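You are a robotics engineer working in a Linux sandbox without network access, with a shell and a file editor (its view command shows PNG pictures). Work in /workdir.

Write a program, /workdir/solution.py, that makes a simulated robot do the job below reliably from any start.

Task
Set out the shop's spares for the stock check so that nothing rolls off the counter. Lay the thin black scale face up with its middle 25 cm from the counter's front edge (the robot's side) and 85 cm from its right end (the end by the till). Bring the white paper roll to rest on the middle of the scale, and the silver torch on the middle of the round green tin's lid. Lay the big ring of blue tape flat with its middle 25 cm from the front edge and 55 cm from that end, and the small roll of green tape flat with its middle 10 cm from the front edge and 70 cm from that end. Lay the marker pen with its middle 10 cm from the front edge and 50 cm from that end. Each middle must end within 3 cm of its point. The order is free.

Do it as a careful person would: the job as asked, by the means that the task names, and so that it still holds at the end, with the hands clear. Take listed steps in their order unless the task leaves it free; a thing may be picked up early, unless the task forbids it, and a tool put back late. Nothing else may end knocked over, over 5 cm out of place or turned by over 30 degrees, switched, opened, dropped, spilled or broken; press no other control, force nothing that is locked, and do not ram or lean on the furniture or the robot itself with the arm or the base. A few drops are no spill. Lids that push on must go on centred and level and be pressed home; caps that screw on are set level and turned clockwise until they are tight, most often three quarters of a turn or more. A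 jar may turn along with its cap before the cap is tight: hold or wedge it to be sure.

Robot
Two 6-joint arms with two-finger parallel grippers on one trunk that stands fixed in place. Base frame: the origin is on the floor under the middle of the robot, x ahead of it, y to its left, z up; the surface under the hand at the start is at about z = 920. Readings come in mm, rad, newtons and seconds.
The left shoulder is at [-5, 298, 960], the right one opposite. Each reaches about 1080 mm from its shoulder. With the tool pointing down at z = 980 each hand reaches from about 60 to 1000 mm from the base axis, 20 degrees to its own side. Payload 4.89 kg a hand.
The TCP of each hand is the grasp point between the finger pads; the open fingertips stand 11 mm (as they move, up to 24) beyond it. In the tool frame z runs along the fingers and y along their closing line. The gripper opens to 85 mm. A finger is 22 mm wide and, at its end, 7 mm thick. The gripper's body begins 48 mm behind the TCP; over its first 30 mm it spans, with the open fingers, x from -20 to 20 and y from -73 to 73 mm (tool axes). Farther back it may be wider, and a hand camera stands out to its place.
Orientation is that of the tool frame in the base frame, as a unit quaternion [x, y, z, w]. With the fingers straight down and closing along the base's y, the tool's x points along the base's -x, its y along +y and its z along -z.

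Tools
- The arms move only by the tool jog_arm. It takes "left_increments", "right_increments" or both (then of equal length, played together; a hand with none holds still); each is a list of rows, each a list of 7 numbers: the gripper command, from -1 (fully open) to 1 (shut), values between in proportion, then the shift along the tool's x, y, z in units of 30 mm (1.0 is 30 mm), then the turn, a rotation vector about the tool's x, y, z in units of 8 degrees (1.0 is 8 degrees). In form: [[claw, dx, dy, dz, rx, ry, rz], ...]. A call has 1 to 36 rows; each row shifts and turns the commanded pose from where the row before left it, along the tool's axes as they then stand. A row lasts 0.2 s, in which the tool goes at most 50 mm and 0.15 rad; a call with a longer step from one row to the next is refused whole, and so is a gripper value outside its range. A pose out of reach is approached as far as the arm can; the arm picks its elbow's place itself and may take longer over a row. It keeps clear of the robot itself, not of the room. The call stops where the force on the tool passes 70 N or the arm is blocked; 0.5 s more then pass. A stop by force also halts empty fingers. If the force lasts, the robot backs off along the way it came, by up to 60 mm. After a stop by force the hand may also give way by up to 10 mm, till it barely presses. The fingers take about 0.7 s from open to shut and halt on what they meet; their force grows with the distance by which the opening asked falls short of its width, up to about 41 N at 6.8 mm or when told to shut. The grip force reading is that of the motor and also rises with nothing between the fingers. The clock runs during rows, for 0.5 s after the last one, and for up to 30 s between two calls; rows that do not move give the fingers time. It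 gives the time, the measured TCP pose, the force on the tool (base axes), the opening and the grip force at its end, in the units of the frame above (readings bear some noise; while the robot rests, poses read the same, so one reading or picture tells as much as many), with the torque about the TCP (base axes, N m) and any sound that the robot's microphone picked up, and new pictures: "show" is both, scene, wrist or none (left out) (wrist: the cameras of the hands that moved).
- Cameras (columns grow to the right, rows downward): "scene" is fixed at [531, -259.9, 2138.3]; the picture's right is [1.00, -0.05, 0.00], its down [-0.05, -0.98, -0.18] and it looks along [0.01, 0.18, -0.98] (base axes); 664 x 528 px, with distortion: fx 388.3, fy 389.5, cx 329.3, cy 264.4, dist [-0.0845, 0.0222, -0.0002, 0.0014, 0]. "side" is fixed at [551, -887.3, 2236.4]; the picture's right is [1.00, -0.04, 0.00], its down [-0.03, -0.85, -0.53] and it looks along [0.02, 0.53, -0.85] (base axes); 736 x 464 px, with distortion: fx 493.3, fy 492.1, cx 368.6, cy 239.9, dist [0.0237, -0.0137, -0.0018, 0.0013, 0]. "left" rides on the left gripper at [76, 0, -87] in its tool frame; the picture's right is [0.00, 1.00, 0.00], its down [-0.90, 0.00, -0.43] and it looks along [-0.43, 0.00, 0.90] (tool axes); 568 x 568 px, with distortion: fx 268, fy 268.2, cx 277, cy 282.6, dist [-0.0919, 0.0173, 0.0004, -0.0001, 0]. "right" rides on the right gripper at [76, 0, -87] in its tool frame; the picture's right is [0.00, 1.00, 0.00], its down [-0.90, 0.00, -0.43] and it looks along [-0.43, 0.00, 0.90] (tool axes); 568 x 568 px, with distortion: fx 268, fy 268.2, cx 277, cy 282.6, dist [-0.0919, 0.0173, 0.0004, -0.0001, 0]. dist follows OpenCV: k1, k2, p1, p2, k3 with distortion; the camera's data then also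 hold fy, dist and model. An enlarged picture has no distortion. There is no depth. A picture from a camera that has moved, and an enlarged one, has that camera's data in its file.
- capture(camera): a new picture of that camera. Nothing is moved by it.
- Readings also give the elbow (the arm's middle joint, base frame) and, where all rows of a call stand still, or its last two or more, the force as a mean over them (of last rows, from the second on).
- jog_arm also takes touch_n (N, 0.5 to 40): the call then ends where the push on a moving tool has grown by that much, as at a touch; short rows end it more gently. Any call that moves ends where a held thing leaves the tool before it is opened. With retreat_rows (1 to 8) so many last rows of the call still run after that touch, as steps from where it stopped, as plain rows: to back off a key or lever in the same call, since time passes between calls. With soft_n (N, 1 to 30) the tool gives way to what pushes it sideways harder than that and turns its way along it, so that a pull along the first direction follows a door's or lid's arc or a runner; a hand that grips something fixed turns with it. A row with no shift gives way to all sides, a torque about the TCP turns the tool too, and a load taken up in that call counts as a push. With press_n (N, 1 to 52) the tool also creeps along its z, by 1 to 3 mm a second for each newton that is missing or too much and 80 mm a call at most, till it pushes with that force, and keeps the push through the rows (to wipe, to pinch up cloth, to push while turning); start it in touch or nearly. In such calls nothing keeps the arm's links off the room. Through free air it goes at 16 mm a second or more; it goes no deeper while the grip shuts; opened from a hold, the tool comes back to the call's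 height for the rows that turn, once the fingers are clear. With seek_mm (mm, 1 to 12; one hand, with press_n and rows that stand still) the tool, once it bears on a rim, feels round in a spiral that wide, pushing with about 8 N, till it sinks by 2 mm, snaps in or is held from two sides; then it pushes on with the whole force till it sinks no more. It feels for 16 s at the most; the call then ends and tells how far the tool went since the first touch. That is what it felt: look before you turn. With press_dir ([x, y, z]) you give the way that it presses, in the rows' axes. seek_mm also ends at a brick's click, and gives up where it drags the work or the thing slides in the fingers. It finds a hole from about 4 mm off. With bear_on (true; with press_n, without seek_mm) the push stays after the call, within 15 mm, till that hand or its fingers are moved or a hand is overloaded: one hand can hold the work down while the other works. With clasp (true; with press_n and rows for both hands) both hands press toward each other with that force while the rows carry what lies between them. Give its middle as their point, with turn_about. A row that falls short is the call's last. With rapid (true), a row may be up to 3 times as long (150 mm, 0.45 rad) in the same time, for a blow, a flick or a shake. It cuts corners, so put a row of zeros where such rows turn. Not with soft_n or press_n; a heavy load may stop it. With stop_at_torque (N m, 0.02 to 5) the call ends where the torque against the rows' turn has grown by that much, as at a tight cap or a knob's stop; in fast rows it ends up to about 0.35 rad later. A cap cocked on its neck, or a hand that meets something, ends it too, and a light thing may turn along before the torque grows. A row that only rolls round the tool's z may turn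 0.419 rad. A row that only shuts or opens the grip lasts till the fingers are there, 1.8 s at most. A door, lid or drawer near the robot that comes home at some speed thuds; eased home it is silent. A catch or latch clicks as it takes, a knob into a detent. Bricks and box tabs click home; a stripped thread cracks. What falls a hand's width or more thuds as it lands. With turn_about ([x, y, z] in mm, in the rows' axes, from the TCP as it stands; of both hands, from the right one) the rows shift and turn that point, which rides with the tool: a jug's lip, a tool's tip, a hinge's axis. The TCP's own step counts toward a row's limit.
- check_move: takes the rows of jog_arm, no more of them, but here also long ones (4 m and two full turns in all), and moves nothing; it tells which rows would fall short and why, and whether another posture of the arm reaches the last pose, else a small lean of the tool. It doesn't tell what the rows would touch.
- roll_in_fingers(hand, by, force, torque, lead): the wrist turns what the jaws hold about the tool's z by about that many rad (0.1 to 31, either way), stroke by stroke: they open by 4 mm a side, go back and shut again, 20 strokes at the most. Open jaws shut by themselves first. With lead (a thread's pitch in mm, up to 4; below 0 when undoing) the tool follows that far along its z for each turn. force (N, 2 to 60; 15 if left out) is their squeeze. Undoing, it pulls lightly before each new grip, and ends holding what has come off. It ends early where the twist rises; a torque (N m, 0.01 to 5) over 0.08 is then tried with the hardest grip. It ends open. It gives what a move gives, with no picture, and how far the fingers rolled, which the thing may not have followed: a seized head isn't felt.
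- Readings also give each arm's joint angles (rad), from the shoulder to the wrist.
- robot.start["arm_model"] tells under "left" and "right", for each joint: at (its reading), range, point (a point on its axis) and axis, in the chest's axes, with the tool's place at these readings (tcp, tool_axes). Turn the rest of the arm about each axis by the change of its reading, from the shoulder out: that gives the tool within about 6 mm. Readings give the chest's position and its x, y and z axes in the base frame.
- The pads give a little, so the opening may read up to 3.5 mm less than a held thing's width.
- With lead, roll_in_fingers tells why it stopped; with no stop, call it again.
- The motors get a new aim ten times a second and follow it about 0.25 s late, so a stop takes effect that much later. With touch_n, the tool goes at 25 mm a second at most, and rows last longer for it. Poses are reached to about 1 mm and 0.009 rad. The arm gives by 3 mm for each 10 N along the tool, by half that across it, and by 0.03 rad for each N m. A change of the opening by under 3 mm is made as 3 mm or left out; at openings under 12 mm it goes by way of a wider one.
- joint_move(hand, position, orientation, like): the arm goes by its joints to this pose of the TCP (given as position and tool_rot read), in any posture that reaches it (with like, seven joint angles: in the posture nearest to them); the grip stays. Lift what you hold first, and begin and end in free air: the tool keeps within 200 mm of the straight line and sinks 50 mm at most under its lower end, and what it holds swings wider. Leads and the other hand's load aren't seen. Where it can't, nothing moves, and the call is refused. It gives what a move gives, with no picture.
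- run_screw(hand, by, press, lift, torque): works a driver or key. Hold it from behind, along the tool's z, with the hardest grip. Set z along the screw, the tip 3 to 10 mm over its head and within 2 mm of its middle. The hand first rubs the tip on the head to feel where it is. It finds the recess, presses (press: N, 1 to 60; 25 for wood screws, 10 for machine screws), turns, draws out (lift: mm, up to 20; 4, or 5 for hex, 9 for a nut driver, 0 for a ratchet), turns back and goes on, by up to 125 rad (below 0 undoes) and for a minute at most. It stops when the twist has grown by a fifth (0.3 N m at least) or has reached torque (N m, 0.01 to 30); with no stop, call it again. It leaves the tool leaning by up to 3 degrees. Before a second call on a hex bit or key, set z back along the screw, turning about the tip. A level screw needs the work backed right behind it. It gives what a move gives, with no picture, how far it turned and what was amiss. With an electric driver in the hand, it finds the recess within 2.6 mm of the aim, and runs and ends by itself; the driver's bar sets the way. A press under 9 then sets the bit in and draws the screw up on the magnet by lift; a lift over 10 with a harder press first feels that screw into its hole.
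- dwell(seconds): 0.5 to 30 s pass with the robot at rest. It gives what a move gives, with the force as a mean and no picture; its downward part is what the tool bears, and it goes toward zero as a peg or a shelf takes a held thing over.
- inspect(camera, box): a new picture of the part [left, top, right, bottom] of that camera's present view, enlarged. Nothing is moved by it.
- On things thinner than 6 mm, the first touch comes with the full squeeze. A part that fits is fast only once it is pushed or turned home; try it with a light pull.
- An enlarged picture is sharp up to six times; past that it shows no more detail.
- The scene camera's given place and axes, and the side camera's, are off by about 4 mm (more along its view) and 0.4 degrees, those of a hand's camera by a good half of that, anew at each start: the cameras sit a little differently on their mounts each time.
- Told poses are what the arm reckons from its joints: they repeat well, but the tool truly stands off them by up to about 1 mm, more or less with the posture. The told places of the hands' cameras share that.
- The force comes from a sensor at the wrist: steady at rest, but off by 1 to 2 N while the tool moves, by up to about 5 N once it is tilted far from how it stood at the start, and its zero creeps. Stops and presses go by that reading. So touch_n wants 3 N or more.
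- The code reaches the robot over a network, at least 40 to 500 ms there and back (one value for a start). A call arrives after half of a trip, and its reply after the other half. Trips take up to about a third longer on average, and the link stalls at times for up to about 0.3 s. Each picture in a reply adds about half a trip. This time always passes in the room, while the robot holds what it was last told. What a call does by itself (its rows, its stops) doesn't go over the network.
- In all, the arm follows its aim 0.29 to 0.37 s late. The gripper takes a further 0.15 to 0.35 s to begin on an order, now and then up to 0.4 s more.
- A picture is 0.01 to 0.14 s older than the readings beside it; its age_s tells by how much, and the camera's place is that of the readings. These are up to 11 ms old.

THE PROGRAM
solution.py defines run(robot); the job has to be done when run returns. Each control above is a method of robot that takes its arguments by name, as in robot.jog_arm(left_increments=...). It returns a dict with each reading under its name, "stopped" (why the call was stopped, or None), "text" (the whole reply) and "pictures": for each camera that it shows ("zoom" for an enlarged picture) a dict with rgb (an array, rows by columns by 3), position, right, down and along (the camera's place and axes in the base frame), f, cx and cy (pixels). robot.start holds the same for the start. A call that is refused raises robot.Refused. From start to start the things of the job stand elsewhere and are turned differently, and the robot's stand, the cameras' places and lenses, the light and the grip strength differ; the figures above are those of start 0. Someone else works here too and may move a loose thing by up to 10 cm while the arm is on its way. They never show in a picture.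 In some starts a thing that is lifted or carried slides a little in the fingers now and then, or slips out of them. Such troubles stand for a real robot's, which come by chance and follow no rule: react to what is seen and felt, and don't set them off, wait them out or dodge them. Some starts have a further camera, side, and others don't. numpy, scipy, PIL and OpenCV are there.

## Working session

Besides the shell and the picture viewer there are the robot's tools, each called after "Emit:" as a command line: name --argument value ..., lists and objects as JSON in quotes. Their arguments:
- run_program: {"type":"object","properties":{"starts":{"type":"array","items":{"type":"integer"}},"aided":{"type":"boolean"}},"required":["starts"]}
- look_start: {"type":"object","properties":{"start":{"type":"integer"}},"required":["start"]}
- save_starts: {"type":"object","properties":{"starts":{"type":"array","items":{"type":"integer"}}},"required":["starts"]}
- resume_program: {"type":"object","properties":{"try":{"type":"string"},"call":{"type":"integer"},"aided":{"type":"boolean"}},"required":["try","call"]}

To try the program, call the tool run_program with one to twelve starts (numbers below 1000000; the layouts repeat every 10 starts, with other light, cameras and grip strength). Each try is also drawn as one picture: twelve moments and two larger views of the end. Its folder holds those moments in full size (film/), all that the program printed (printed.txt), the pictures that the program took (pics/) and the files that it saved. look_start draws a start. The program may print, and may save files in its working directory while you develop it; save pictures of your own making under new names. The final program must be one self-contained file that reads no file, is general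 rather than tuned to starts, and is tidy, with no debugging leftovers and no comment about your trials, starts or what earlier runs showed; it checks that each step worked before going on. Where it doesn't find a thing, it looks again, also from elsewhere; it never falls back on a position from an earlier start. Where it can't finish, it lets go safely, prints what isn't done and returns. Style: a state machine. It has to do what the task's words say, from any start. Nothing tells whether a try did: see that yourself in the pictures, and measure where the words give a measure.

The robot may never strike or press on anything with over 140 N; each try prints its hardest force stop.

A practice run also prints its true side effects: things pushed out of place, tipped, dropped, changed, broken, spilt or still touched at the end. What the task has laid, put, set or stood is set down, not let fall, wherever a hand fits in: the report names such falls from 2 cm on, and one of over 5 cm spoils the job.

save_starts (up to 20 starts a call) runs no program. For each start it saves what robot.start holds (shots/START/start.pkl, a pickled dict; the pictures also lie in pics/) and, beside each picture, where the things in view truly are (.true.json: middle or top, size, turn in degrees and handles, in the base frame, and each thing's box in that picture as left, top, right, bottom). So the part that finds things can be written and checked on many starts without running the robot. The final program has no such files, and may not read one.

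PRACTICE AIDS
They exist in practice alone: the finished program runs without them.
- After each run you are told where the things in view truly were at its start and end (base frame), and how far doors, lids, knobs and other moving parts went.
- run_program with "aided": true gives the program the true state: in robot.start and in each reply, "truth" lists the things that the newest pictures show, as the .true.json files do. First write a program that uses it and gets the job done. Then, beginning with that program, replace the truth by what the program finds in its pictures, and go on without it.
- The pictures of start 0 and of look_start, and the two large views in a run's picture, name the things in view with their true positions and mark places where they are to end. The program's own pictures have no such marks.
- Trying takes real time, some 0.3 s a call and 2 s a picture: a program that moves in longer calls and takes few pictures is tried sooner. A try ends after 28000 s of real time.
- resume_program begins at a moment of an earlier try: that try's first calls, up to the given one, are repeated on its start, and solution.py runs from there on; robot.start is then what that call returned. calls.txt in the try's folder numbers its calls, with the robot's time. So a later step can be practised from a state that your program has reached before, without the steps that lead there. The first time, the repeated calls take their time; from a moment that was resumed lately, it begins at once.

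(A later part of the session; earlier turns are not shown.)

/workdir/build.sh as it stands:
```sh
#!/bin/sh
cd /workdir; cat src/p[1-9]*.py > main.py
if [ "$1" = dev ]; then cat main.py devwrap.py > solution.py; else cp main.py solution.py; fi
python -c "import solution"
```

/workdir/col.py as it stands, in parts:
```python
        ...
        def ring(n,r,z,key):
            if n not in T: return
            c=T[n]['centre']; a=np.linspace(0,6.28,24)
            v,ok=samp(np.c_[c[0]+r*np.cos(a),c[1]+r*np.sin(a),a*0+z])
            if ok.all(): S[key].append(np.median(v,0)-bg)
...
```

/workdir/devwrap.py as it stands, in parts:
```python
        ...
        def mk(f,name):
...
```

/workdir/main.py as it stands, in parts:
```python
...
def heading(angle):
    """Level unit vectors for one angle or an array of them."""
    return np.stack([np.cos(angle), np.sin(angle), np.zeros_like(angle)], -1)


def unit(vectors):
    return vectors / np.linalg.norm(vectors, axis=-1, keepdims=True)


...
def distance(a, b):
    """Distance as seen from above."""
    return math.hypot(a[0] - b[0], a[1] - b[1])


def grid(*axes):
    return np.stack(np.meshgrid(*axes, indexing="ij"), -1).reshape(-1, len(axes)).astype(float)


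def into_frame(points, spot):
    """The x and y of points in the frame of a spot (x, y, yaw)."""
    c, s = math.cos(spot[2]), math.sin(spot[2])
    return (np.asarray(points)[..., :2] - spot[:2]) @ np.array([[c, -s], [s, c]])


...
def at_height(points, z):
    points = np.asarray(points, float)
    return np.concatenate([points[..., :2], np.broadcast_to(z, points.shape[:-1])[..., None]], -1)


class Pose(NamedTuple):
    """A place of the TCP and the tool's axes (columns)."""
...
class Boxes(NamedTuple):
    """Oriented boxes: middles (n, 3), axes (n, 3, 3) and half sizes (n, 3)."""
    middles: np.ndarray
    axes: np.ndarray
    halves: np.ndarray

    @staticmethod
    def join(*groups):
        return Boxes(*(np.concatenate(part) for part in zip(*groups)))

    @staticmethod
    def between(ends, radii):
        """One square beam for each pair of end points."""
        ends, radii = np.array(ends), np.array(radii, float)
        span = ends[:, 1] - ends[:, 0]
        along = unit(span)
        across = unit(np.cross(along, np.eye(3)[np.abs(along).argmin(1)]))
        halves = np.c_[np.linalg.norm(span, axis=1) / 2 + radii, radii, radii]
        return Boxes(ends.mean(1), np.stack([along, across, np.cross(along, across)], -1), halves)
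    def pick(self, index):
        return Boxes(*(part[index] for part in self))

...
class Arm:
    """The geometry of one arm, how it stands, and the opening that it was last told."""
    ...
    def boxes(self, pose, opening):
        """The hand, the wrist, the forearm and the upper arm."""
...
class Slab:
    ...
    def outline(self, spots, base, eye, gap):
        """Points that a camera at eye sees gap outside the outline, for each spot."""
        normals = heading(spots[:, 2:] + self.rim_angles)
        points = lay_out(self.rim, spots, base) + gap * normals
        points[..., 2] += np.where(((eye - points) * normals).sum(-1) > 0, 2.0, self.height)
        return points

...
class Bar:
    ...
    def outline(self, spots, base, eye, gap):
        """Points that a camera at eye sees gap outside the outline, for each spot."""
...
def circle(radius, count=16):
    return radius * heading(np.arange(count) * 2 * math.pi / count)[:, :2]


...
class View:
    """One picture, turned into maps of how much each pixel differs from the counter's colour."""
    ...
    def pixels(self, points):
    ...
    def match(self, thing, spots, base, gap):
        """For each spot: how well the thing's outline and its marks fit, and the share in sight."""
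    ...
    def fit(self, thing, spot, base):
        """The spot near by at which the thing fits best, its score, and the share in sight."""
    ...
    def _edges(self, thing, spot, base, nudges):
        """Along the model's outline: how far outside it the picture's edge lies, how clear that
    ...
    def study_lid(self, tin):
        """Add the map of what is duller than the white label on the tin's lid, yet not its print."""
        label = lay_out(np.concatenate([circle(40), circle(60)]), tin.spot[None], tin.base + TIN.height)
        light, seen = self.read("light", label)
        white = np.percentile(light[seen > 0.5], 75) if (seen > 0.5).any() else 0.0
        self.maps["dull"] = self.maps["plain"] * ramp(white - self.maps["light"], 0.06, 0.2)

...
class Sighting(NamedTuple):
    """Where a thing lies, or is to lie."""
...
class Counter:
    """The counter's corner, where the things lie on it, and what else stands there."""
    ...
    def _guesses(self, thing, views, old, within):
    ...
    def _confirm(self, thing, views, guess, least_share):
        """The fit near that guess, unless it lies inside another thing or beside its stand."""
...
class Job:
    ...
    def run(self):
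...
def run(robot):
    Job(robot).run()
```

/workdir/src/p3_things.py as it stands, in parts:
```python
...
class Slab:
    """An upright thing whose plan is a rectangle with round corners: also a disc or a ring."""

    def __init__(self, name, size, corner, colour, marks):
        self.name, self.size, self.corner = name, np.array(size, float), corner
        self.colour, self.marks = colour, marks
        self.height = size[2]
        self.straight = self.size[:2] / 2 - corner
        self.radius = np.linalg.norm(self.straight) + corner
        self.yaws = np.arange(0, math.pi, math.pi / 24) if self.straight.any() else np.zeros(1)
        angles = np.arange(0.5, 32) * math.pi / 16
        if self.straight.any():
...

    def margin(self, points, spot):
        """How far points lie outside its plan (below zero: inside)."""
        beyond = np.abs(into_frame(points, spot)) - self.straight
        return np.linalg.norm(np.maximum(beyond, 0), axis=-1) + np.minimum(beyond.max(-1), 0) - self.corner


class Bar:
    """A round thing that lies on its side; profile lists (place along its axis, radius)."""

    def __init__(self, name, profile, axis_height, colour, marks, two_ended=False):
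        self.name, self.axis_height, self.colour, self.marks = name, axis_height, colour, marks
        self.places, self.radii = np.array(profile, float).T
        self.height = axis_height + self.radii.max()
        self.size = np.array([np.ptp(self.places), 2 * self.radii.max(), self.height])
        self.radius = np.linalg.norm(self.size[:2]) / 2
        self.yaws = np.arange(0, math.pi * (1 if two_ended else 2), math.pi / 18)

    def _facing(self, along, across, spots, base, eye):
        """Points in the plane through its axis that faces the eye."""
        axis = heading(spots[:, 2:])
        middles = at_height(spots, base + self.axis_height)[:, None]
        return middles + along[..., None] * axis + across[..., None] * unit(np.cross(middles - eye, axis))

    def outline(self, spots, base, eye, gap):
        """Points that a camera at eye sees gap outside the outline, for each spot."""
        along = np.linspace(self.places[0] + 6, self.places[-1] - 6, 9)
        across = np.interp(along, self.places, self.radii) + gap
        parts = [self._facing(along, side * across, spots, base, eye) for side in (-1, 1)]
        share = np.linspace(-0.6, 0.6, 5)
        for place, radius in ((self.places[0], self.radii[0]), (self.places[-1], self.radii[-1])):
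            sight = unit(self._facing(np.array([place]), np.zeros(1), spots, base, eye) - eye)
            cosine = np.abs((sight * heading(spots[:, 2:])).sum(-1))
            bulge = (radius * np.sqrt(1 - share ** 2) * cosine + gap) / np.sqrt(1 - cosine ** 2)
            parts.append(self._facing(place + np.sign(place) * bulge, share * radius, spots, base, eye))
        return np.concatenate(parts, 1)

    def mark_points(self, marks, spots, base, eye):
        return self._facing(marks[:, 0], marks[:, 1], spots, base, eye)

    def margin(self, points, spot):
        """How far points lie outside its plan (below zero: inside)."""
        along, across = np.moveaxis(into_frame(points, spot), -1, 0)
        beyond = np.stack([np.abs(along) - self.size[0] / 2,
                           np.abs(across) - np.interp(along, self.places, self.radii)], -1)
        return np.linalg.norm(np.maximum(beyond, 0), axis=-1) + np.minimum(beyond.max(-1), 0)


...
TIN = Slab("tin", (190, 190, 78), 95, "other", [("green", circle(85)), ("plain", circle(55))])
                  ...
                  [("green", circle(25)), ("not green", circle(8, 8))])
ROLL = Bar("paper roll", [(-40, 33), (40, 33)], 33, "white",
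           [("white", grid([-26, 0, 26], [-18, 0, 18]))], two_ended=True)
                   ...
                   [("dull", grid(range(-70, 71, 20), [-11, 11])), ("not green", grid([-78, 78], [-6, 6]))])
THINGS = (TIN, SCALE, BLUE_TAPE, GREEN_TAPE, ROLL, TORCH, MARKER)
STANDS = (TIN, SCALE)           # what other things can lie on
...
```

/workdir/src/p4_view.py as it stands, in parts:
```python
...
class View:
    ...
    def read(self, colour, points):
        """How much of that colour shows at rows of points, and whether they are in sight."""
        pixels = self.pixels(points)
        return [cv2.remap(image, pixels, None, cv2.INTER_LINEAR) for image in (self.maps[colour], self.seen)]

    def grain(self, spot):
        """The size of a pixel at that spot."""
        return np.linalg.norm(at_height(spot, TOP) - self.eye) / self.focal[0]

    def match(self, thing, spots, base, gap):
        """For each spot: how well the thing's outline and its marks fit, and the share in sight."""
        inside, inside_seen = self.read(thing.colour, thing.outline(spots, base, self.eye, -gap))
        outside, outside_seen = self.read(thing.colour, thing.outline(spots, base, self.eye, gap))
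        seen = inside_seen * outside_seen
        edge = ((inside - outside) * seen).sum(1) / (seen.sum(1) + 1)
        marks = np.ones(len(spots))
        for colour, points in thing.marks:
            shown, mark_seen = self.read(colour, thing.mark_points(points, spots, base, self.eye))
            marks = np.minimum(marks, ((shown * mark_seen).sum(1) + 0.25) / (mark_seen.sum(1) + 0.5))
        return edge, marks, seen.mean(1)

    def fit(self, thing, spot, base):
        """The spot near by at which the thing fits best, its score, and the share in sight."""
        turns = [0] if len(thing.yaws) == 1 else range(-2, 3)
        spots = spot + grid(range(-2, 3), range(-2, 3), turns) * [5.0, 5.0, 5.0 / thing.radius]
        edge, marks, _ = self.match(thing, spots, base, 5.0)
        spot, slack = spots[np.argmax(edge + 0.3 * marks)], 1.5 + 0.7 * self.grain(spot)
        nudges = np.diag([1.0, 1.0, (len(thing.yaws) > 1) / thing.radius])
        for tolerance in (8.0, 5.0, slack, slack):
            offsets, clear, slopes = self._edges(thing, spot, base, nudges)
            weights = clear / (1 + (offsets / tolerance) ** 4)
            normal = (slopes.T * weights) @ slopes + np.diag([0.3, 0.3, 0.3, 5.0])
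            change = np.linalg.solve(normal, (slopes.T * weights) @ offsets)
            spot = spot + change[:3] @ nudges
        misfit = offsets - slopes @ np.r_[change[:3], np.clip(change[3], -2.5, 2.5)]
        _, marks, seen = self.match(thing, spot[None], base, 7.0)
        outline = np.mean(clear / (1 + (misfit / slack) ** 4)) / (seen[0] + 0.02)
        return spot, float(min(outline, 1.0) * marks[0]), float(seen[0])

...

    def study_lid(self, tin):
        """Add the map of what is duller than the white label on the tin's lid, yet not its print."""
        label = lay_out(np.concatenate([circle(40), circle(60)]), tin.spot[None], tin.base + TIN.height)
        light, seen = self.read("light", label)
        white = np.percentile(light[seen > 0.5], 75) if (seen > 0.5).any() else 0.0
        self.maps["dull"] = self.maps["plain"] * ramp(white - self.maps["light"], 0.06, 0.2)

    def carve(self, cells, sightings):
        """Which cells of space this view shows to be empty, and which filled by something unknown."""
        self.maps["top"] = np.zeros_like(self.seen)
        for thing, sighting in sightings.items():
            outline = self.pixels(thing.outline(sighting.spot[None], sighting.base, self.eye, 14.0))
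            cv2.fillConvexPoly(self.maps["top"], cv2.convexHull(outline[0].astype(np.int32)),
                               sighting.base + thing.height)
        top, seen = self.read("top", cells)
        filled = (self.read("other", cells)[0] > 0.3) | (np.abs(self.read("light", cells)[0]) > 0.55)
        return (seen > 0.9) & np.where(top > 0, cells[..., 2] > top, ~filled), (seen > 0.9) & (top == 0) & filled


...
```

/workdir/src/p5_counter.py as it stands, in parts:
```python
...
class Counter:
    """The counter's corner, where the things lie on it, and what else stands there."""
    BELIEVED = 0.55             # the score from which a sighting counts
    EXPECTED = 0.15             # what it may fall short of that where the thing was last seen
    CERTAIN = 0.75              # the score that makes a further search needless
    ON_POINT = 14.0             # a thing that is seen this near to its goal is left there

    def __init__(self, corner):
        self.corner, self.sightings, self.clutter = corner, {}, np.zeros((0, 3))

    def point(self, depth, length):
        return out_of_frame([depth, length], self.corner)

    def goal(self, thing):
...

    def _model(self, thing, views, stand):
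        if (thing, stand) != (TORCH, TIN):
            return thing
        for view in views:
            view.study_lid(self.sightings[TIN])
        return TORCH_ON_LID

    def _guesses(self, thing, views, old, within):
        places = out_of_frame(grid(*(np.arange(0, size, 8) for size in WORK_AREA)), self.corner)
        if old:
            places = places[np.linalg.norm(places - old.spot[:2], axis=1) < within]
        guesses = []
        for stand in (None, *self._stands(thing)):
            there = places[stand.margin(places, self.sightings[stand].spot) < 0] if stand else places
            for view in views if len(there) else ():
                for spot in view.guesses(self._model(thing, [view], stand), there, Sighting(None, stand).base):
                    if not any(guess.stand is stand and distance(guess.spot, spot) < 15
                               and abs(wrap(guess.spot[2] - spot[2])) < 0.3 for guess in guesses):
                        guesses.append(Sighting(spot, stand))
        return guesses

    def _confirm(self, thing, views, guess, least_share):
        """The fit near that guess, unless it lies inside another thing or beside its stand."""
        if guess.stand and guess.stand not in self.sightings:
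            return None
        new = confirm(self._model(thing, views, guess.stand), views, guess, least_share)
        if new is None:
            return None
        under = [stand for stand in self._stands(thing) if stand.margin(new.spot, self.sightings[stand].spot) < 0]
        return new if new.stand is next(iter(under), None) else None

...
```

```bash
cd /workdir && grep -n -A32 "APPROACH marker" runs/006_start20/log.txt | head -34 | cut -c1-220; grep "torch:" runs/006_start20/log.txt | head -12; grep -h "corner" runs/006_*/log.txt; grep -n -B3 -A16 "APPROACH paper" runs/006_start29/log.txt | head -20 | cut -c1-220
```

```text
328:APPROACH marker pen
329-    #223 t=397.0 right rows=3 touch=None at=[530.2, -318.5, 1380.1] w=41.6 F=[-0.8, 0.4, 0.0] 
330-    #224 t=400.9 right rows=16 touch=None at=[678.7, -555.7, 1078.1] w=41.6 F=[-0.5, -0.3, 0.3] 
331-    #225 look 47 ['right']
332-      marker pen: [681.43, -553.45, 4.7] on None score 1.03 close True err [0.4, 2.5] 0.0s
333-    #226 t=402.8 right rows=5 touch=None at=[681.0, -553.5, 1016.9] w=41.6 F=[-0.6, -0.1, 0.1] 
334-    #227 look 48 ['right']
335-      marker pen: [681.45, -553.94, 4.7] on None score 1.02 close True err [0.5, 2.1] 0.0s
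336-GRASP marker pen
337-    #228 t=404.5 right rows=4 touch=None at=[681.3, -553.9, 977.2] w=41.6 F=[-0.1, -0.1, 0.2] 
338-        ~ marker pen [681.0, -556.0, 929.0] -> [728.0, -634.0, 929.0] yaw -88.0 tilt 0
339-    #229 t=406.8 right rows=8 touch=4.0 at=[681.5, -554.3, 947.2] w=41.6 F=[-0.1, -0.2, 0.2] 
340-    #230 t=408.9 right rows=3 touch=None at=[681.5, -554.3, 947.2] w=0.0 F=[0.1, -0.2, 0.4] 
341-  !! Setback('the fingers shut to 0 mm, which is not the marker pen')
342-RECOVER marker pen
343-    #231 t=411.6 right rows=10 touch=None at=[680.9, -553.7, 1119.8] w=0.0 F=[-0.3, -0.6, -0.4] 
344-SURVEY 
345-    #232 t=415.5 right rows=16 touch=None at=[529.8, -317.5, 1379.5] w=0.0 F=[-1.0, 0.6, -0.2] 
346-    #236 look 49 ['scene', 'right', 'left', 'side']
347-      tin: [717.41, 378.41, 0.0] on None score 1.01 close True err [-0.6, 2.4] 0.0s
348-      scale: [682.08, 108.0, 0.01] on None score 1.11 close True err [1.1, -0.0] 0.0s
349-      blue tape: [678.09, -189.73, 0.0] on None score 1.10 close True err [-1.9, 0.3] 0.0s
350-      green tape: [531.31, -39.01, 0.0] on None score 1.10 close True err [-1.7, -1.0] 0.0s
351-      paper roll: [681.21, 108.85, 2.54] on scale score 1.10 close True err [4.2, -3.2] 0.0s
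352-      torch: None None 3.4s
353-      marker pen: [725.29, -635.95, 4.76] on None score 0.72 close False err [-2.7, -2.0] 2.6s
354-SEARCH 
355-    #237 t=425.0 left rows=9 touch=None at=[663.7, 580.5, 1309.7] w=85.3 F=[0.3, -0.3, -0.7] 
356-    #238 t=427.5 right rows=9 touch=None at=[660.5, -149.0, 1310.1] w=0.0 F=[-1.2, 0.8, 0.4] 
357-    #240 look 50 ['left', 'right']
358-      torch: None None 1.1s
359-    #241 t=432.1 left rows=12 touch=None at=[661.5, 241.0, 1309.7] w=85.3 F=[-0.2, -0.3, -0.6] 
360-    #242 t=435.3 right rows=12 touch=None at=[657.6, -489.1, 1310.7] w=0.0 F=[-1.1, 0.2, -0.1] 
--
      torch: [472.86, 266.87, 4.72] on None score 0.88 close False err [-0.1, -3.1] 3.1s
      torch: [469.59, 270.6, 4.73] on None score 0.91 close True err [-3.4, 0.6] 0.0s
      torch: [470.22, 271.93, 4.71] on None score 0.82 close True err [-2.8, 1.9] 0.1s
      torch: None None 0.4s
      torch: None None 3.3s
      torch: None None 1.0s
      torch: None None 0.9s
      torch: None None 1.4s
      torch: None None 3.8s
      torch: None None 1.1s
      torch: None None 0.9s
      torch: [951.78, -523.98, 5.86] on None score 0.48 close False err [233.8, -900.0] 1.3s
  corner [ 4.28e+02 -7.38e+02 -4.00e-03] true [840.0, 25.0, 920.0]
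  corner [ 4.78e+02 -8.35e+02 -4.00e-03] true [890.0, -75.0, 920.0]
  corner [ 5.28e+02 -7.95e+02 -1.00e-03] true [940.0, -25.0, 920.0]
119-    #82 t=191.8 right rows=5 touch=None at=[628.4, -374.9, 1379.0] w=85.3 F=[-0.3, -0.4, -0.4] 
120-CHOOSE 
121-  step paper roll right [7.6551e+02 5.1580e+01 6.8000e-01] None lean 0.40
122:APPROACH paper roll
123-    #83 t=193.9 right rows=3 touch=None at=[628.3, -374.9, 1379.1] w=85.3 F=[0.0, -0.3, 0.0] 
124-    #84 t=197.8 right rows=14 touch=None at=[896.5, -249.8, 1107.0] w=85.3 F=[0.0, -0.5, 0.3] 
125-    #85 look 18 ['right']
126-      paper roll: [940.18, -214.26, 0.66] on None score 1.04 close True err [4.2, -2.3] 0.0s
127-    #86 t=200.9 right rows=6 touch=None at=[918.7, -230.9, 1022.8] w=85.3 F=[-0.1, -0.4, 0.2] 
128-    #87 look 19 ['right']
129-      paper roll: None None 0.1s
130-  !! Setback('the paper roll is not where it was')
131-RECOVER paper roll
132-    #88 t=204.1 right rows=6 touch=None at=[918.4, -231.2, 1119.7] w=85.3 F=[-0.1, -0.9, -0.2] 
133-SURVEY 
134-    #89 t=208.0 right rows=14 touch=None at=[629.0, -375.5, 1380.4] w=85.3 F=[0.4, -0.4, -0.3] 
135-    #93 look 20 ['scene', 'right', 'left', 'side']
136-      tin: [876.29, 560.57, 0.0] on None score 1.01 close True err [-0.7, -4.4] 0.0s
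137-      scale: [765.51, 51.58, -0.0] on None score 1.10 close True err [3.5, -3.4] 2.2s
138-      blue tape: [731.07, -554.49, 0.0] on None score 1.02 close False err [-1.9, -6.5] 0.0s
```

```bash
cd /workdir && cat > lk.py <<'E'
import pickle,glob,cv2,numpy as np,math,time,main as M
from PIL import Image
np.set_printoptions(precision=2,suppress=True,linewidth=200)
NAMES={M.TIN:'tin of butter cookies',M.SCALE:'kitchen scale',M.BLUE_TAPE:'masking tape',M.GREEN_TAPE:'insulating tape',M.ROLL:'till roll',M.TORCH:'torch',M.MARKER:'marker pen'}
BY={t.name:t for t in M.THINGS}
st=pickle.load(open('shots/0/start.pkl','rb'))
arms=[M.Arm(n,st) for n in('left','right')]
def load(run): return pickle.load(open(f'runs/{run}/looks.pkl','rb'))
def views(l):
    out={}
    for cn,p in l['pics'].items():
        p=dict(p); p['rgb']=cv2.imdecode(p['rgb'],1); bx=[M.Boxes(*l['load'])] if l['load'] else []
        for a in arms:
            po,w=l['arms'][a.name]; own=a.boxes(M.Pose(*po),w); bx.append(own.pick(np.arange(12)!=6) if cn==a.name else own)
        v=M.View(p,M.Boxes.join(*bx),cn in('left','right'),l['corner']); v.rgb=p['rgb']; out[cn]=v
    return out
def true(l,th):
    tr=l['truth'][NAMES[th]]; z=tr['centre'][2]-920-(th.height/2 if isinstance(th,M.Slab) else th.axis_height)
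    return M.Sighting(np.array([*tr['centre'][:2],math.radians(tr['yaw']+(90 if th is M.SCALE else 0)) if len(th.yaws)>1 else 0]),None if z<10 else M.SCALE if z<40 else M.TIN)
def tile(v,model,s,text='',maps=None,size=260):
    uv=v.pixels(model.outline(s.spot[None],s.base,v.eye,0))[0]; c=(uv.max(0)+uv.min(0))/2; h=np.abs(uv-c).max()*1.25+8; k=size/2
    A=np.array([[k/h,0,k-c[0]*k/h],[0,k/h,k-c[1]*k/h]]); o=[cv2.warpAffine(v.rgb,A,(size,size))]
    for m in maps or [model.colour]:
        im=np.dstack([v.maps[m]*255]*3); im[...,2]=np.maximum(im[...,2],(1-v.seen)*160); o.append(cv2.warpAffine(im.astype(np.uint8),A,(size,size)))
    for x in o:
        for p in uv: cv2.circle(x,tuple(int(round(q)) for q in A@np.r_[p,1]),1,(255,0,0),-1)
    cv2.putText(o[0],text,(3,14),0,0.5,(255,255,0))
    return np.hstack(o)
def sheet(tiles,cols,f='my/a.png'):
    tiles=tiles+[np.zeros_like(tiles[0])]*(-len(tiles)%cols)
    Image.fromarray(np.vstack([np.hstack(tiles[i:i+cols]) for i in range(0,len(tiles),cols)])).save(f)
E
cat > t8.py <<'E'
from lk import *
T=[]
for run in('006_start20','006_start24','006_start29'):
    L=load(run); n=0
    for i,l in enumerate(L):
        s=true(l,M.TORCH)
        if s.stand is M.TIN and not l['load'] and n<2:
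            n+=1
            for cn,v in views(l).items():
                v.study_lid(true(l,M.TIN))
                if v.match(M.TORCH_ON_LID,s.spot[None],s.base,3.)[2][0]<0.3 or cn=='side': continue
                sp,sc,se=v.fit(M.TORCH_ON_LID,s.spot,s.base); e,mk,_=v.match(M.TORCH_ON_LID,sp[None],s.base,7.)
                T.append(tile(v,M.TORCH_ON_LID,s._replace(spot=sp),f'{run[-2:]} {i} {cn} {sc:.2f} m{mk[0]:.2f} {se:.2f}'))
l=load('006_start29')[19]; v=views(l)['right']; s=true(l,M.ROLL); sp,sc,se=v.fit(M.ROLL,s.spot,s.base); T.append(tile(v,M.ROLL,s._replace(spot=sp),f'{sc:.2f} {se:.2f}'))
sheet(T,3)
E
python t8.py
```

```text
(no output)
```

View /workdir/my/a.png

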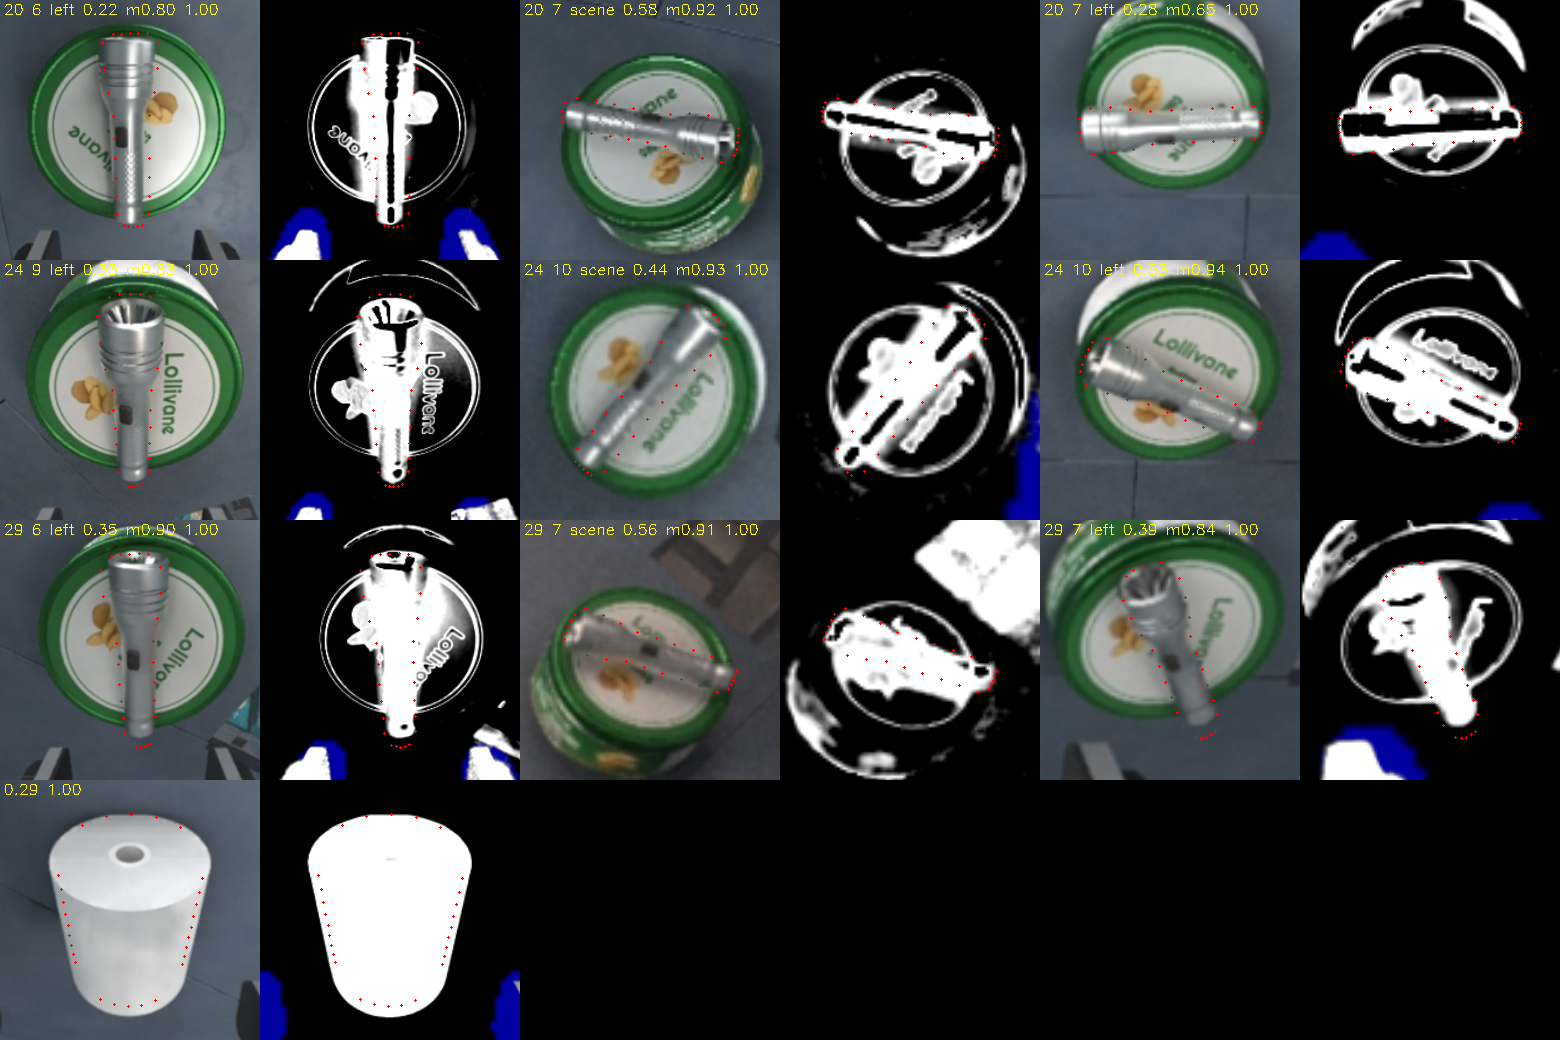

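```bash
cd /workdir && python - <<'E'
p='/workdir/src/p3_things.py'; s=open(p).read()
i=s.index('class Bar:'); j=s.index('    def margin(self, points, spot):',i)
s=s[:i]+'''class Bar:
    """A round thing that lies on its side; profile lists (place along its axis, radius), and
    distinct is the share of its outline that stands out from what it lies on."""

    def __init__(self, name, profile, colour, marks, two_ended=False, distinct=1.0):
        self.name, self.colour, self.marks, self.distinct = name, colour, marks, distinct
        self.places, self.radii = np.array(profile, float).T
        self.height = 2 * self.radii.max()
        self.size = np.array([np.ptp(self.places), self.height, self.height])
        self.radius = np.linalg.norm(self.size[:2]) / 2
        self.yaws = np.arange(0, math.pi * (1 if two_ended else 2), math.pi / 18)

    def _frames(self, spots, base, eye):
        """Its middles, the directions of its axis, toward the eye and across, and the eye's offsets."""
        middles, axis = at_height(spots, base + self.height / 2)[:, None], heading(spots[:, 2:])
        along = ((eye - middles) * axis).sum(-1, keepdims=True)
        square = eye - middles - along * axis
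        toward = unit(square)
        return middles, axis, toward, np.cross(axis, toward), along, np.linalg.norm(square, axis=-1, keepdims=True)

    def outline(self, spots, base, eye, gap):
        """Points that a camera at eye sees gap outside the outline, for each spot."""
        middles, axis, toward, across, eye_along, eye_off = self._frames(spots, base, eye)
        places = (self.places[-1] - 4) * np.sin(np.linspace(-1.3, 1.3, 11))[:, None] / math.sin(1.3)
        radii = np.interp(places, self.places, self.radii)
        sine = np.minimum(radii / eye_off, 1.0)
        parts = [middles + places * axis + (radii + gap) * (sine * toward + side * np.sqrt(1 - sine ** 2) * across)
                 for side in (-1, 1)]
        angles = np.linspace(-0.65, 0.65, 5)[:, None]
        for place, radius in ((self.places[0], self.radii[0]), (self.places[-1], self.radii[-1])):
            spokes = np.where(eye_along / place > 1, -1, 1) * np.cos(angles) * toward + np.sin(angles) * across
            rim = middles + place * axis + radius * spokes
            normals = unit(np.cross(np.cross(axis, spokes), rim - eye))
            outward = np.sign((normals * (rim - middles)).sum(-1, keepdims=True))
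            parts.append(rim + gap * outward * normals)
        return np.concatenate(parts, 1)

    def mark_points(self, marks, spots, base, eye):
        middles, axis, _, across, *_ = self._frames(spots, base, eye)
        return middles + marks[:, :1] * axis + marks[:, 1:] * across

'''+s[j:]
s=s.replace('''    """An upright thing whose plan is a rectangle with round corners: also a disc or a ring."""
''','''    """An upright thing whose plan is a rectangle with round corners: also a disc or a ring."""
    distinct = 1.0
''')
i=s.index('ROLL = Bar('); j=s.index('THINGS = (TIN')
s=s[:i]+'''ROLL = Bar("paper roll", [(-40, 33), (40, 33)], "white",
           [("white", grid([-26, 0, 26], [-18, 0, 18]))], two_ended=True)
TORCH_PROFILE = [(-83.5, 15.5), (20, 15.5), (45, 21), (83.5, 22)]
TORCH = Bar("torch", TORCH_PROFILE, "plain", [("plain", grid(range(-70, 71, 20), [-7, 7]))])
# On the tin's white label only the torch's ends stand out, where they cover the green rim.
TORCH_ON_LID = Bar("torch", TORCH_PROFILE, "plain", distinct=0.5,
                   marks=[("plain", grid(end * np.arange(58, 80, 7), [-7, 7])) for end in (-1, 1)])
MARKER = Bar("marker pen", [(-67.5, 8.5), (67.5, 9)], "plain",
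             [("white", grid(range(-48, 13, 12), [0])), ("not white", grid(range(32, 57, 8), [0]))])
'''+s[j:]
open(p,'w').write(s)
p='/workdir/src/p4_view.py'; s=open(p).read()
i=s.index('    def study_lid'); j=s.index('    def carve')
s=s[:i]+s[j:]
s=s.replace("edge = ((inside - outside) * seen).sum(1) / (seen.sum(1) + 1)","edge = ((inside - outside) * seen).sum(1) / (thing.distinct * seen.sum(1) + 1)")
s=s.replace("/ (seen[0] + 0.02)\n","/ (thing.distinct * seen[0] + 0.02)\n")
open(p,'w').write(s)
p='/workdir/src/p5_counter.py'; s=open(p).read()
i=s.index('    def _model'); j=s.index('    def _guesses')
s=s[:i]+'''    @staticmethod
    def _model(thing, stand):
        return TORCH_ON_LID if (thing, stand) == (TORCH, TIN) else thing

'''+s[j:]
s=s.replace("self._model(thing, [view], stand)","self._model(thing, stand)").replace("self._model(thing, views, guess.stand)","self._model(thing, guess.stand)")
s=s.replace("ON_POINT = 14.0","ON_POINT = 12.0")
open(p,'w').write(s)
E
./build.sh dev; sed -i 's/(th.height\/2 if isinstance(th,M.Slab) else th.axis_height)/th.height\/2/' lk.py; sed -i '/study_lid/d' t8.py; python t8.py; python t2.py 2>&1 | tail -3
```

```text
    spot, base = guess.spot, guess.base
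                 ^^^^^^^^^^
AttributeError: 'numpy.ndarray' object has no attribute 'spot'
```

View /workdir/my/a.png

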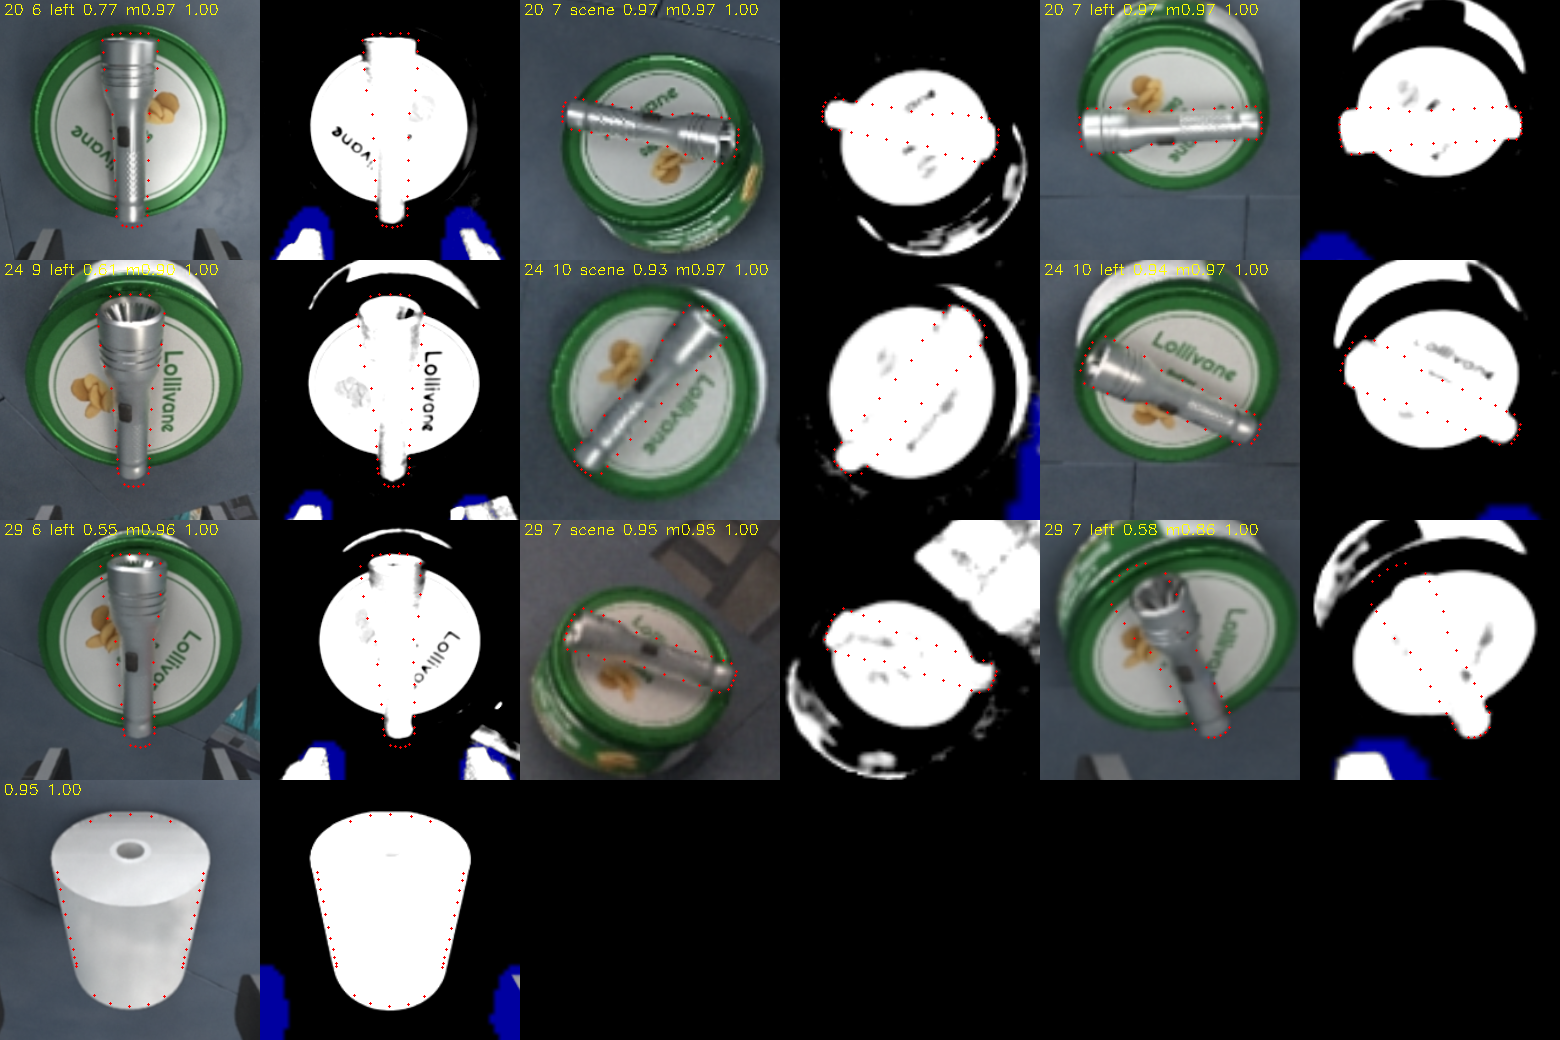

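```bash
cd /workdir && cat > t9.py <<'E'
from lk import *
import collections,sys
R=collections.defaultdict(list)
for f in sorted(glob.glob('runs/006_*/looks.pkl')):
    for l in load(f.split('/')[1]):
        if len(l['pics'])!=1 or not l['thing'] or l['load']: continue
        th=BY[l['thing']]; s=true(l,th); v=list(views(l).values())[0]
        if s.stand is M.TIN: continue
        sp,sc,se=v.fit(th,s.spot,s.base)
        off,cl,_=v._edges(th,sp,s.base,np.eye(3)); R[th].append((off,cl,sc,M.into_frame(sp,s.spot)))
for th,r in R.items():
    off=np.array([x[0] for x in r]); cl=np.array([x[1] for x in r]); print(th.name,len(r),'scores',np.percentile([x[2] for x in r],[0,50,100]),'bias',np.mean([x[3] for x in r],0))
    print('   ',((off*cl).sum(0)/cl.sum(0)).round(1))
E
python t9.py
```

```text
torch 8 scores [0.42 0.59 0.78] bias [1.04 0.69]
    [-3.2 -2.4 -2.8 -2.9 -3.  -3.1 -1.  -0.2 -1.9 -2.2 -2.8 -3.3 -2.5 -2.4 -2.  -2.4 -3.  -2.4 -0.5 -1.1 -0.9 -2.7 -3.3 -2.9 -2.7 -3.  -3.3 -1.5 -1.  -1.1 -1.5 -1.8]
scale 15 scores [0.84 0.9  0.95] bias [ 1.28 -0.09]
    [ 0.   0.2  0.1 -0.  -0.2  0.1 -0.  -0.  -0.4 -0.4  0.2  0.1 -0.1 -0.  -0.  -0.1  0.2 -0.4 -0.5 -0.2 -0.3 -0.2 -0.1 -0.1 -0.4 -0.5 -0.7 -0.8 -0.3 -0.2  0.1 -0.3 -0.2  0.1 -0.4 -0.5]
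paper roll 22 scores [0.94 0.95 0.95] bias [1.88 3.25]
    [2.  2.  2.1 2.  1.9 1.9 1.9 1.9 1.9 1.8 1.9 2.2 2.1 2.1 2.  1.9 1.9 1.9 1.8 1.8 1.8 1.8 1.7 1.7 1.6 1.7 1.7 1.6 1.5 1.1 1.6 1.8]
green tape 9 scores [0.92 0.95 0.95] bias [-2.22 -1.89]
    [0.5 0.6 0.7 0.8 0.8 0.9 0.9 0.7 0.7 0.7 0.3 0.2 0.1 0.3 0.5 0.7 0.9 1.  0.9 0.8 0.8 0.6 0.7 0.6 0.5 0.5 0.5 0.5 0.5 0.5 0.5 0.6]
blue tape 9 scores [0.84 0.95 0.95] bias [-2.22 -1.46]
    [1.  1.  1.2 1.1 1.1 1.  1.  0.9 0.8 0.6 0.8 0.8 0.9 0.7 0.8 1.1 0.7 0.8 0.9 0.8 0.8 0.9 1.  1.  1.  1.  1.  1.  0.9 0.8 0.8 0.9]
marker pen 11 scores [0.78 0.87 0.92] bias [-2.67 -0.65]
    [-0.5  0.6  0.7  0.8  1.   1.1  1.3  0.6  0.4  0.2 -0.7 -0.1  1.   0.9  0.7  0.7  0.5  0.3  1.   0.8 -0.1 -0.  -0.8 -0.4 -0.6 -0.4 -0.6 -1.8 -1.3 -0.8 -0.7 -1.7]
```

```bash
cd /workdir && python - <<'E'
p='/workdir/src/p3_things.py'; s=open(p).read()
s=s.replace("[(-83.5, 15.5), (20, 15.5), (45, 21), (83.5, 22)]","[(-81.5, 13), (20, 13.5), (42, 20), (64, 21), (81.5, 20)]")
s=s.replace("[(-40, 33), (40, 33)]","[(-41, 34), (41, 34)]").replace("[(-67.5, 8.5), (67.5, 9)]","[(-66.5, 9), (66.5, 9)]")
s=s.replace("np.arange(58, 80, 7), [-7, 7]","np.arange(56, 78, 7), [-6, 6]")
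open(p,'w').write(s)
p='/workdir/src/p4_view.py'; s=open(p).read()
s=s.replace("1.5 + 0.7 * self.grain(spot)","2.2 + 0.4 * self.grain(spot)")
open(p,'w').write(s)
E
./build.sh dev; python t9.py; cat > t10.py <<'E'
# score of the true fit and of the best false one, on first surveys and on surveys with the torch on the lid
from lk import *
import collections,sys
from multiprocessing import Pool
def one(a):
    run,i=a; l=load(run)[i]; V=list(views(l).values()); out=[]
    C=M.Counter(l['corner'])
    for th in M.THINGS:
        tr=true(l,th); F=[x for x in (C._confirm(th,V,g,0.5) for g in C._guesses(th,V,None,1e9)) if x]
        good=[x for x in F if M.distance(x.spot,tr.spot)<16 and x.stand is tr.stand]; bad=[x for x in F if M.distance(x.spot,tr.spot)>=16 or x.stand is not tr.stand]
        g=max(good,key=lambda x:x.score,default=None); b=max(bad,key=lambda x:x.score,default=None)
        out.append((th.name+(' on '+tr.stand.name if tr.stand else ''),run,i,g.score if g else 0,M.distance(g.spot,tr.spot) if g else 99,b.score if b else 0,b and (M.into_frame(b.spot,l['corner']).round(),b.stand and b.stand.name,round(M.distance(b.spot,tr.spot)))))
        if g: C.sightings[th]=g
    return out
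if __name__=='__main__':
    jobs=[]
    for f in sorted(glob.glob(f'runs/{sys.argv[1]}/looks.pkl')):
        run=f.split('/')[1]; idx=[i for i,l in enumerate(load(run)) if l['state']=='SURVEY']; jobs+=[(run,idx[0]),(run,idx[-1])]
    R=collections.defaultdict(list)
    with Pool(2) as p:
        for o in p.map(one,jobs):
            for x in o: R[x[0]].append(x[1:])
    for k,v in R.items():
        a=np.array([x[2:5] for x in v]); w=max(v,key=lambda x:x[4]); m=min(v,key=lambda x:x[2])
        print(f'{k:22s} n={len(v)} true',np.percentile(a[:,0],[0,50,100]),m[:2],f'maxerr {a[:,1].max():.0f} false {w[4]:.2f}',w[:2],w[5])
E
python t10.py '006_*'
```

```text
torch 8 scores [0.67 0.83 0.95] bias [1.57 0.44]
    [-0.3 -0.5 -0.1 -0.3 -0.7 -0.8  1.   0.5 -0.7 -1.6 -0.9 -0.  -0.6  0.1 -0.1 -0.6 -1.8 -0.6  0.1 -0.9  0.3 -0.8 -2.  -2.2 -2.  -1.9 -1.8 -0.9 -0.6 -0.7 -1.1 -1.2]
scale 15 scores [0.84 0.9  0.96] bias [ 1.29 -0.09]
    [ 0.   0.2  0.1 -0.  -0.2  0.1 -0.  -0.  -0.4 -0.4  0.2  0.1 -0.1 -0.  -0.  -0.1  0.2 -0.4 -0.5 -0.2 -0.3 -0.2 -0.1 -0.1 -0.4 -0.5 -0.7 -0.8 -0.3 -0.2  0.1 -0.3 -0.3  0.1 -0.4 -0.5]
paper roll 22 scores [0.93 0.95 0.95] bias [2.45 3.26]
    [ 0.8  0.9  0.9  0.8  0.7  0.7  0.7  0.6  0.6  0.6  0.6  0.9  0.9  0.8  0.8  0.7  0.7  0.6  0.6  0.6  0.6  0.6  0.  -0.1 -0.2 -0.1 -0.1  0.1  0.1 -0.3  0.2  0.3]
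green tape 9 scores [0.92 0.95 0.95] bias [-2.22 -1.89]
    [0.5 0.6 0.7 0.8 0.8 0.9 0.9 0.7 0.7 0.7 0.3 0.2 0.1 0.3 0.5 0.7 0.9 1.  0.9 0.8 0.8 0.6 0.7 0.6 0.5 0.5 0.5 0.5 0.5 0.5 0.5 0.6]
blue tape 9 scores [0.89 0.95 0.95] bias [-2.18 -1.47]
    [1.  1.  1.2 1.1 1.1 1.  1.  0.9 0.8 0.6 0.8 0.9 1.  0.8 0.8 1.1 0.8 0.8 0.9 0.8 0.9 0.9 1.  1.  1.  1.  1.  0.9 0.9 0.8 0.8 0.9]
marker pen 11 scores [0.81 0.91 0.92] bias [-3.17 -0.62]
    [-1.   0.1  0.3  0.4  0.7  0.8  1.   0.4  0.3  0.3 -0.3 -0.6  0.5  0.4  0.4  0.4  0.3  0.2  0.8  0.7 -0.2  0.3 -0.4  0.1 -0.1  0.1 -0.1 -0.8 -0.2  0.5  0.4 -0.7]
tin                    n=6 true [0.8  0.88 0.93] ('006_start20', 56) maxerr 7 false 0.00 ('006_start20', 2) None
scale                  n=6 true [0.64 0.73 0.8 ] ('006_start24', 41) maxerr 5 false 0.45 ('006_start20', 2) (array([165., 830.]), None, 27)
blue tape              n=6 true [0.66 0.88 0.94] ('006_start24', 2) maxerr 7 false 0.00 ('006_start20', 2) None
green tape             n=6 true [0.62 0.84 0.94] ('006_start24', 2) maxerr 6 false 0.00 ('006_start20', 2) None
paper roll             n=4 true [0.68 0.89 0.92] ('006_start24', 2) maxerr 6 false 0.48 ('006_start24', 2) (array([478., 198.]), None, 428)
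torch                  n=3 true [0.74 0.77 0.92] ('006_start29', 2) maxerr 6 false 0.52 ('006_start24', 2) (array([ 236., 1233.]), 'tin', 124)
marker pen             n=6 true [0.63 0.76 0.82] ('006_start24', 41) maxerr 9 false 0.43 ('006_start29', 74) (array([ 97., 526.]), None, 28)
paper roll on scale    n=2 true [0.72 0.82 0.92] ('006_start24', 41) maxerr 2 false 0.47 ('006_start24', 41) (array([478., 198.]), None, 689)
torch on tin           n=3 true [0.75 0.87 0.96] ('006_start24', 41) maxerr 7 false 0.56 ('006_start24', 41) (array([ 268., 1214.]), 'tin', 26)
```

```bash
cd /workdir && cat > t11.py <<'E'
from lk import *
import sys
l=load(sys.argv[1])[int(sys.argv[2])]; V=views(l); T=[]
for th in M.THINGS:
    if len(sys.argv)>3 and not any(th.name.startswith(a) for a in sys.argv[3:]): continue
    s=true(l,th); m=M.Counter._model(th,s.stand); o=[]
    for cn,v in V.items():
        if v.match(m,s.spot[None],s.base,3.)[2][0]<0.2: continue
        sp,sc,se=v.fit(m,s.spot,s.base); o.append(f'{cn} {sc:.2f} seen {se:.2f} g{v.grain(sp):.1f} {(sp-s.spot)[:2].round()}')
        T.append(tile(v,m,s._replace(spot=sp),f'{cn} {sc:.2f}',size=200))
    print(th.name,' | '.join(o))
sheet(T,4)
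E
python t11.py 006_start24 2
```

```text
tin scene 0.96 seen 0.97 g3.0 [-5.  0.] | left 0.96 seen 1.00 g2.3 [ 1. -1.] | side 0.82 seen 0.59 g1.4 [-3. -2.]
scale scene 0.95 seen 1.00 g3.0 [-3.  2.] | right 0.74 seen 1.00 g2.9 [ 4. 11.] | left 0.95 seen 1.00 g2.5 [ 4. -3.] | side 0.27 seen 1.00 g1.7 [ -8. -13.]
blue tape scene 0.93 seen 1.00 g3.3 [-1. -3.] | right 0.95 seen 1.00 g2.1 [-3.  2.] | side 0.15 seen 1.00 g2.3 [4. 3.]
green tape scene 0.95 seen 1.00 g3.2 [-2. -3.] | right 0.95 seen 1.00 g2.0 [-1.  2.] | side 0.05 seen 1.00 g2.2 [ 1. -0.]
paper roll scene 0.95 seen 1.00 g3.2 [-2. -4.] | right 0.95 seen 1.00 g2.3 [-3.  0.] | left 0.94 seen 0.62 g3.1 [ 2. -6.] | side 0.18 seen 1.00 g2.0 [ 0. -3.]
torch left 0.95 seen 1.00 g2.0 [ 2. -1.] | side 0.63 seen 1.00 g1.6 [-4. -7.]
marker pen scene 0.70 seen 1.00 g3.6 [ 1. -7.] | right 0.90 seen 1.00 g2.3 [-4.  4.] | side 0.37 seen 1.00 g2.4 [ 1. -9.]
```

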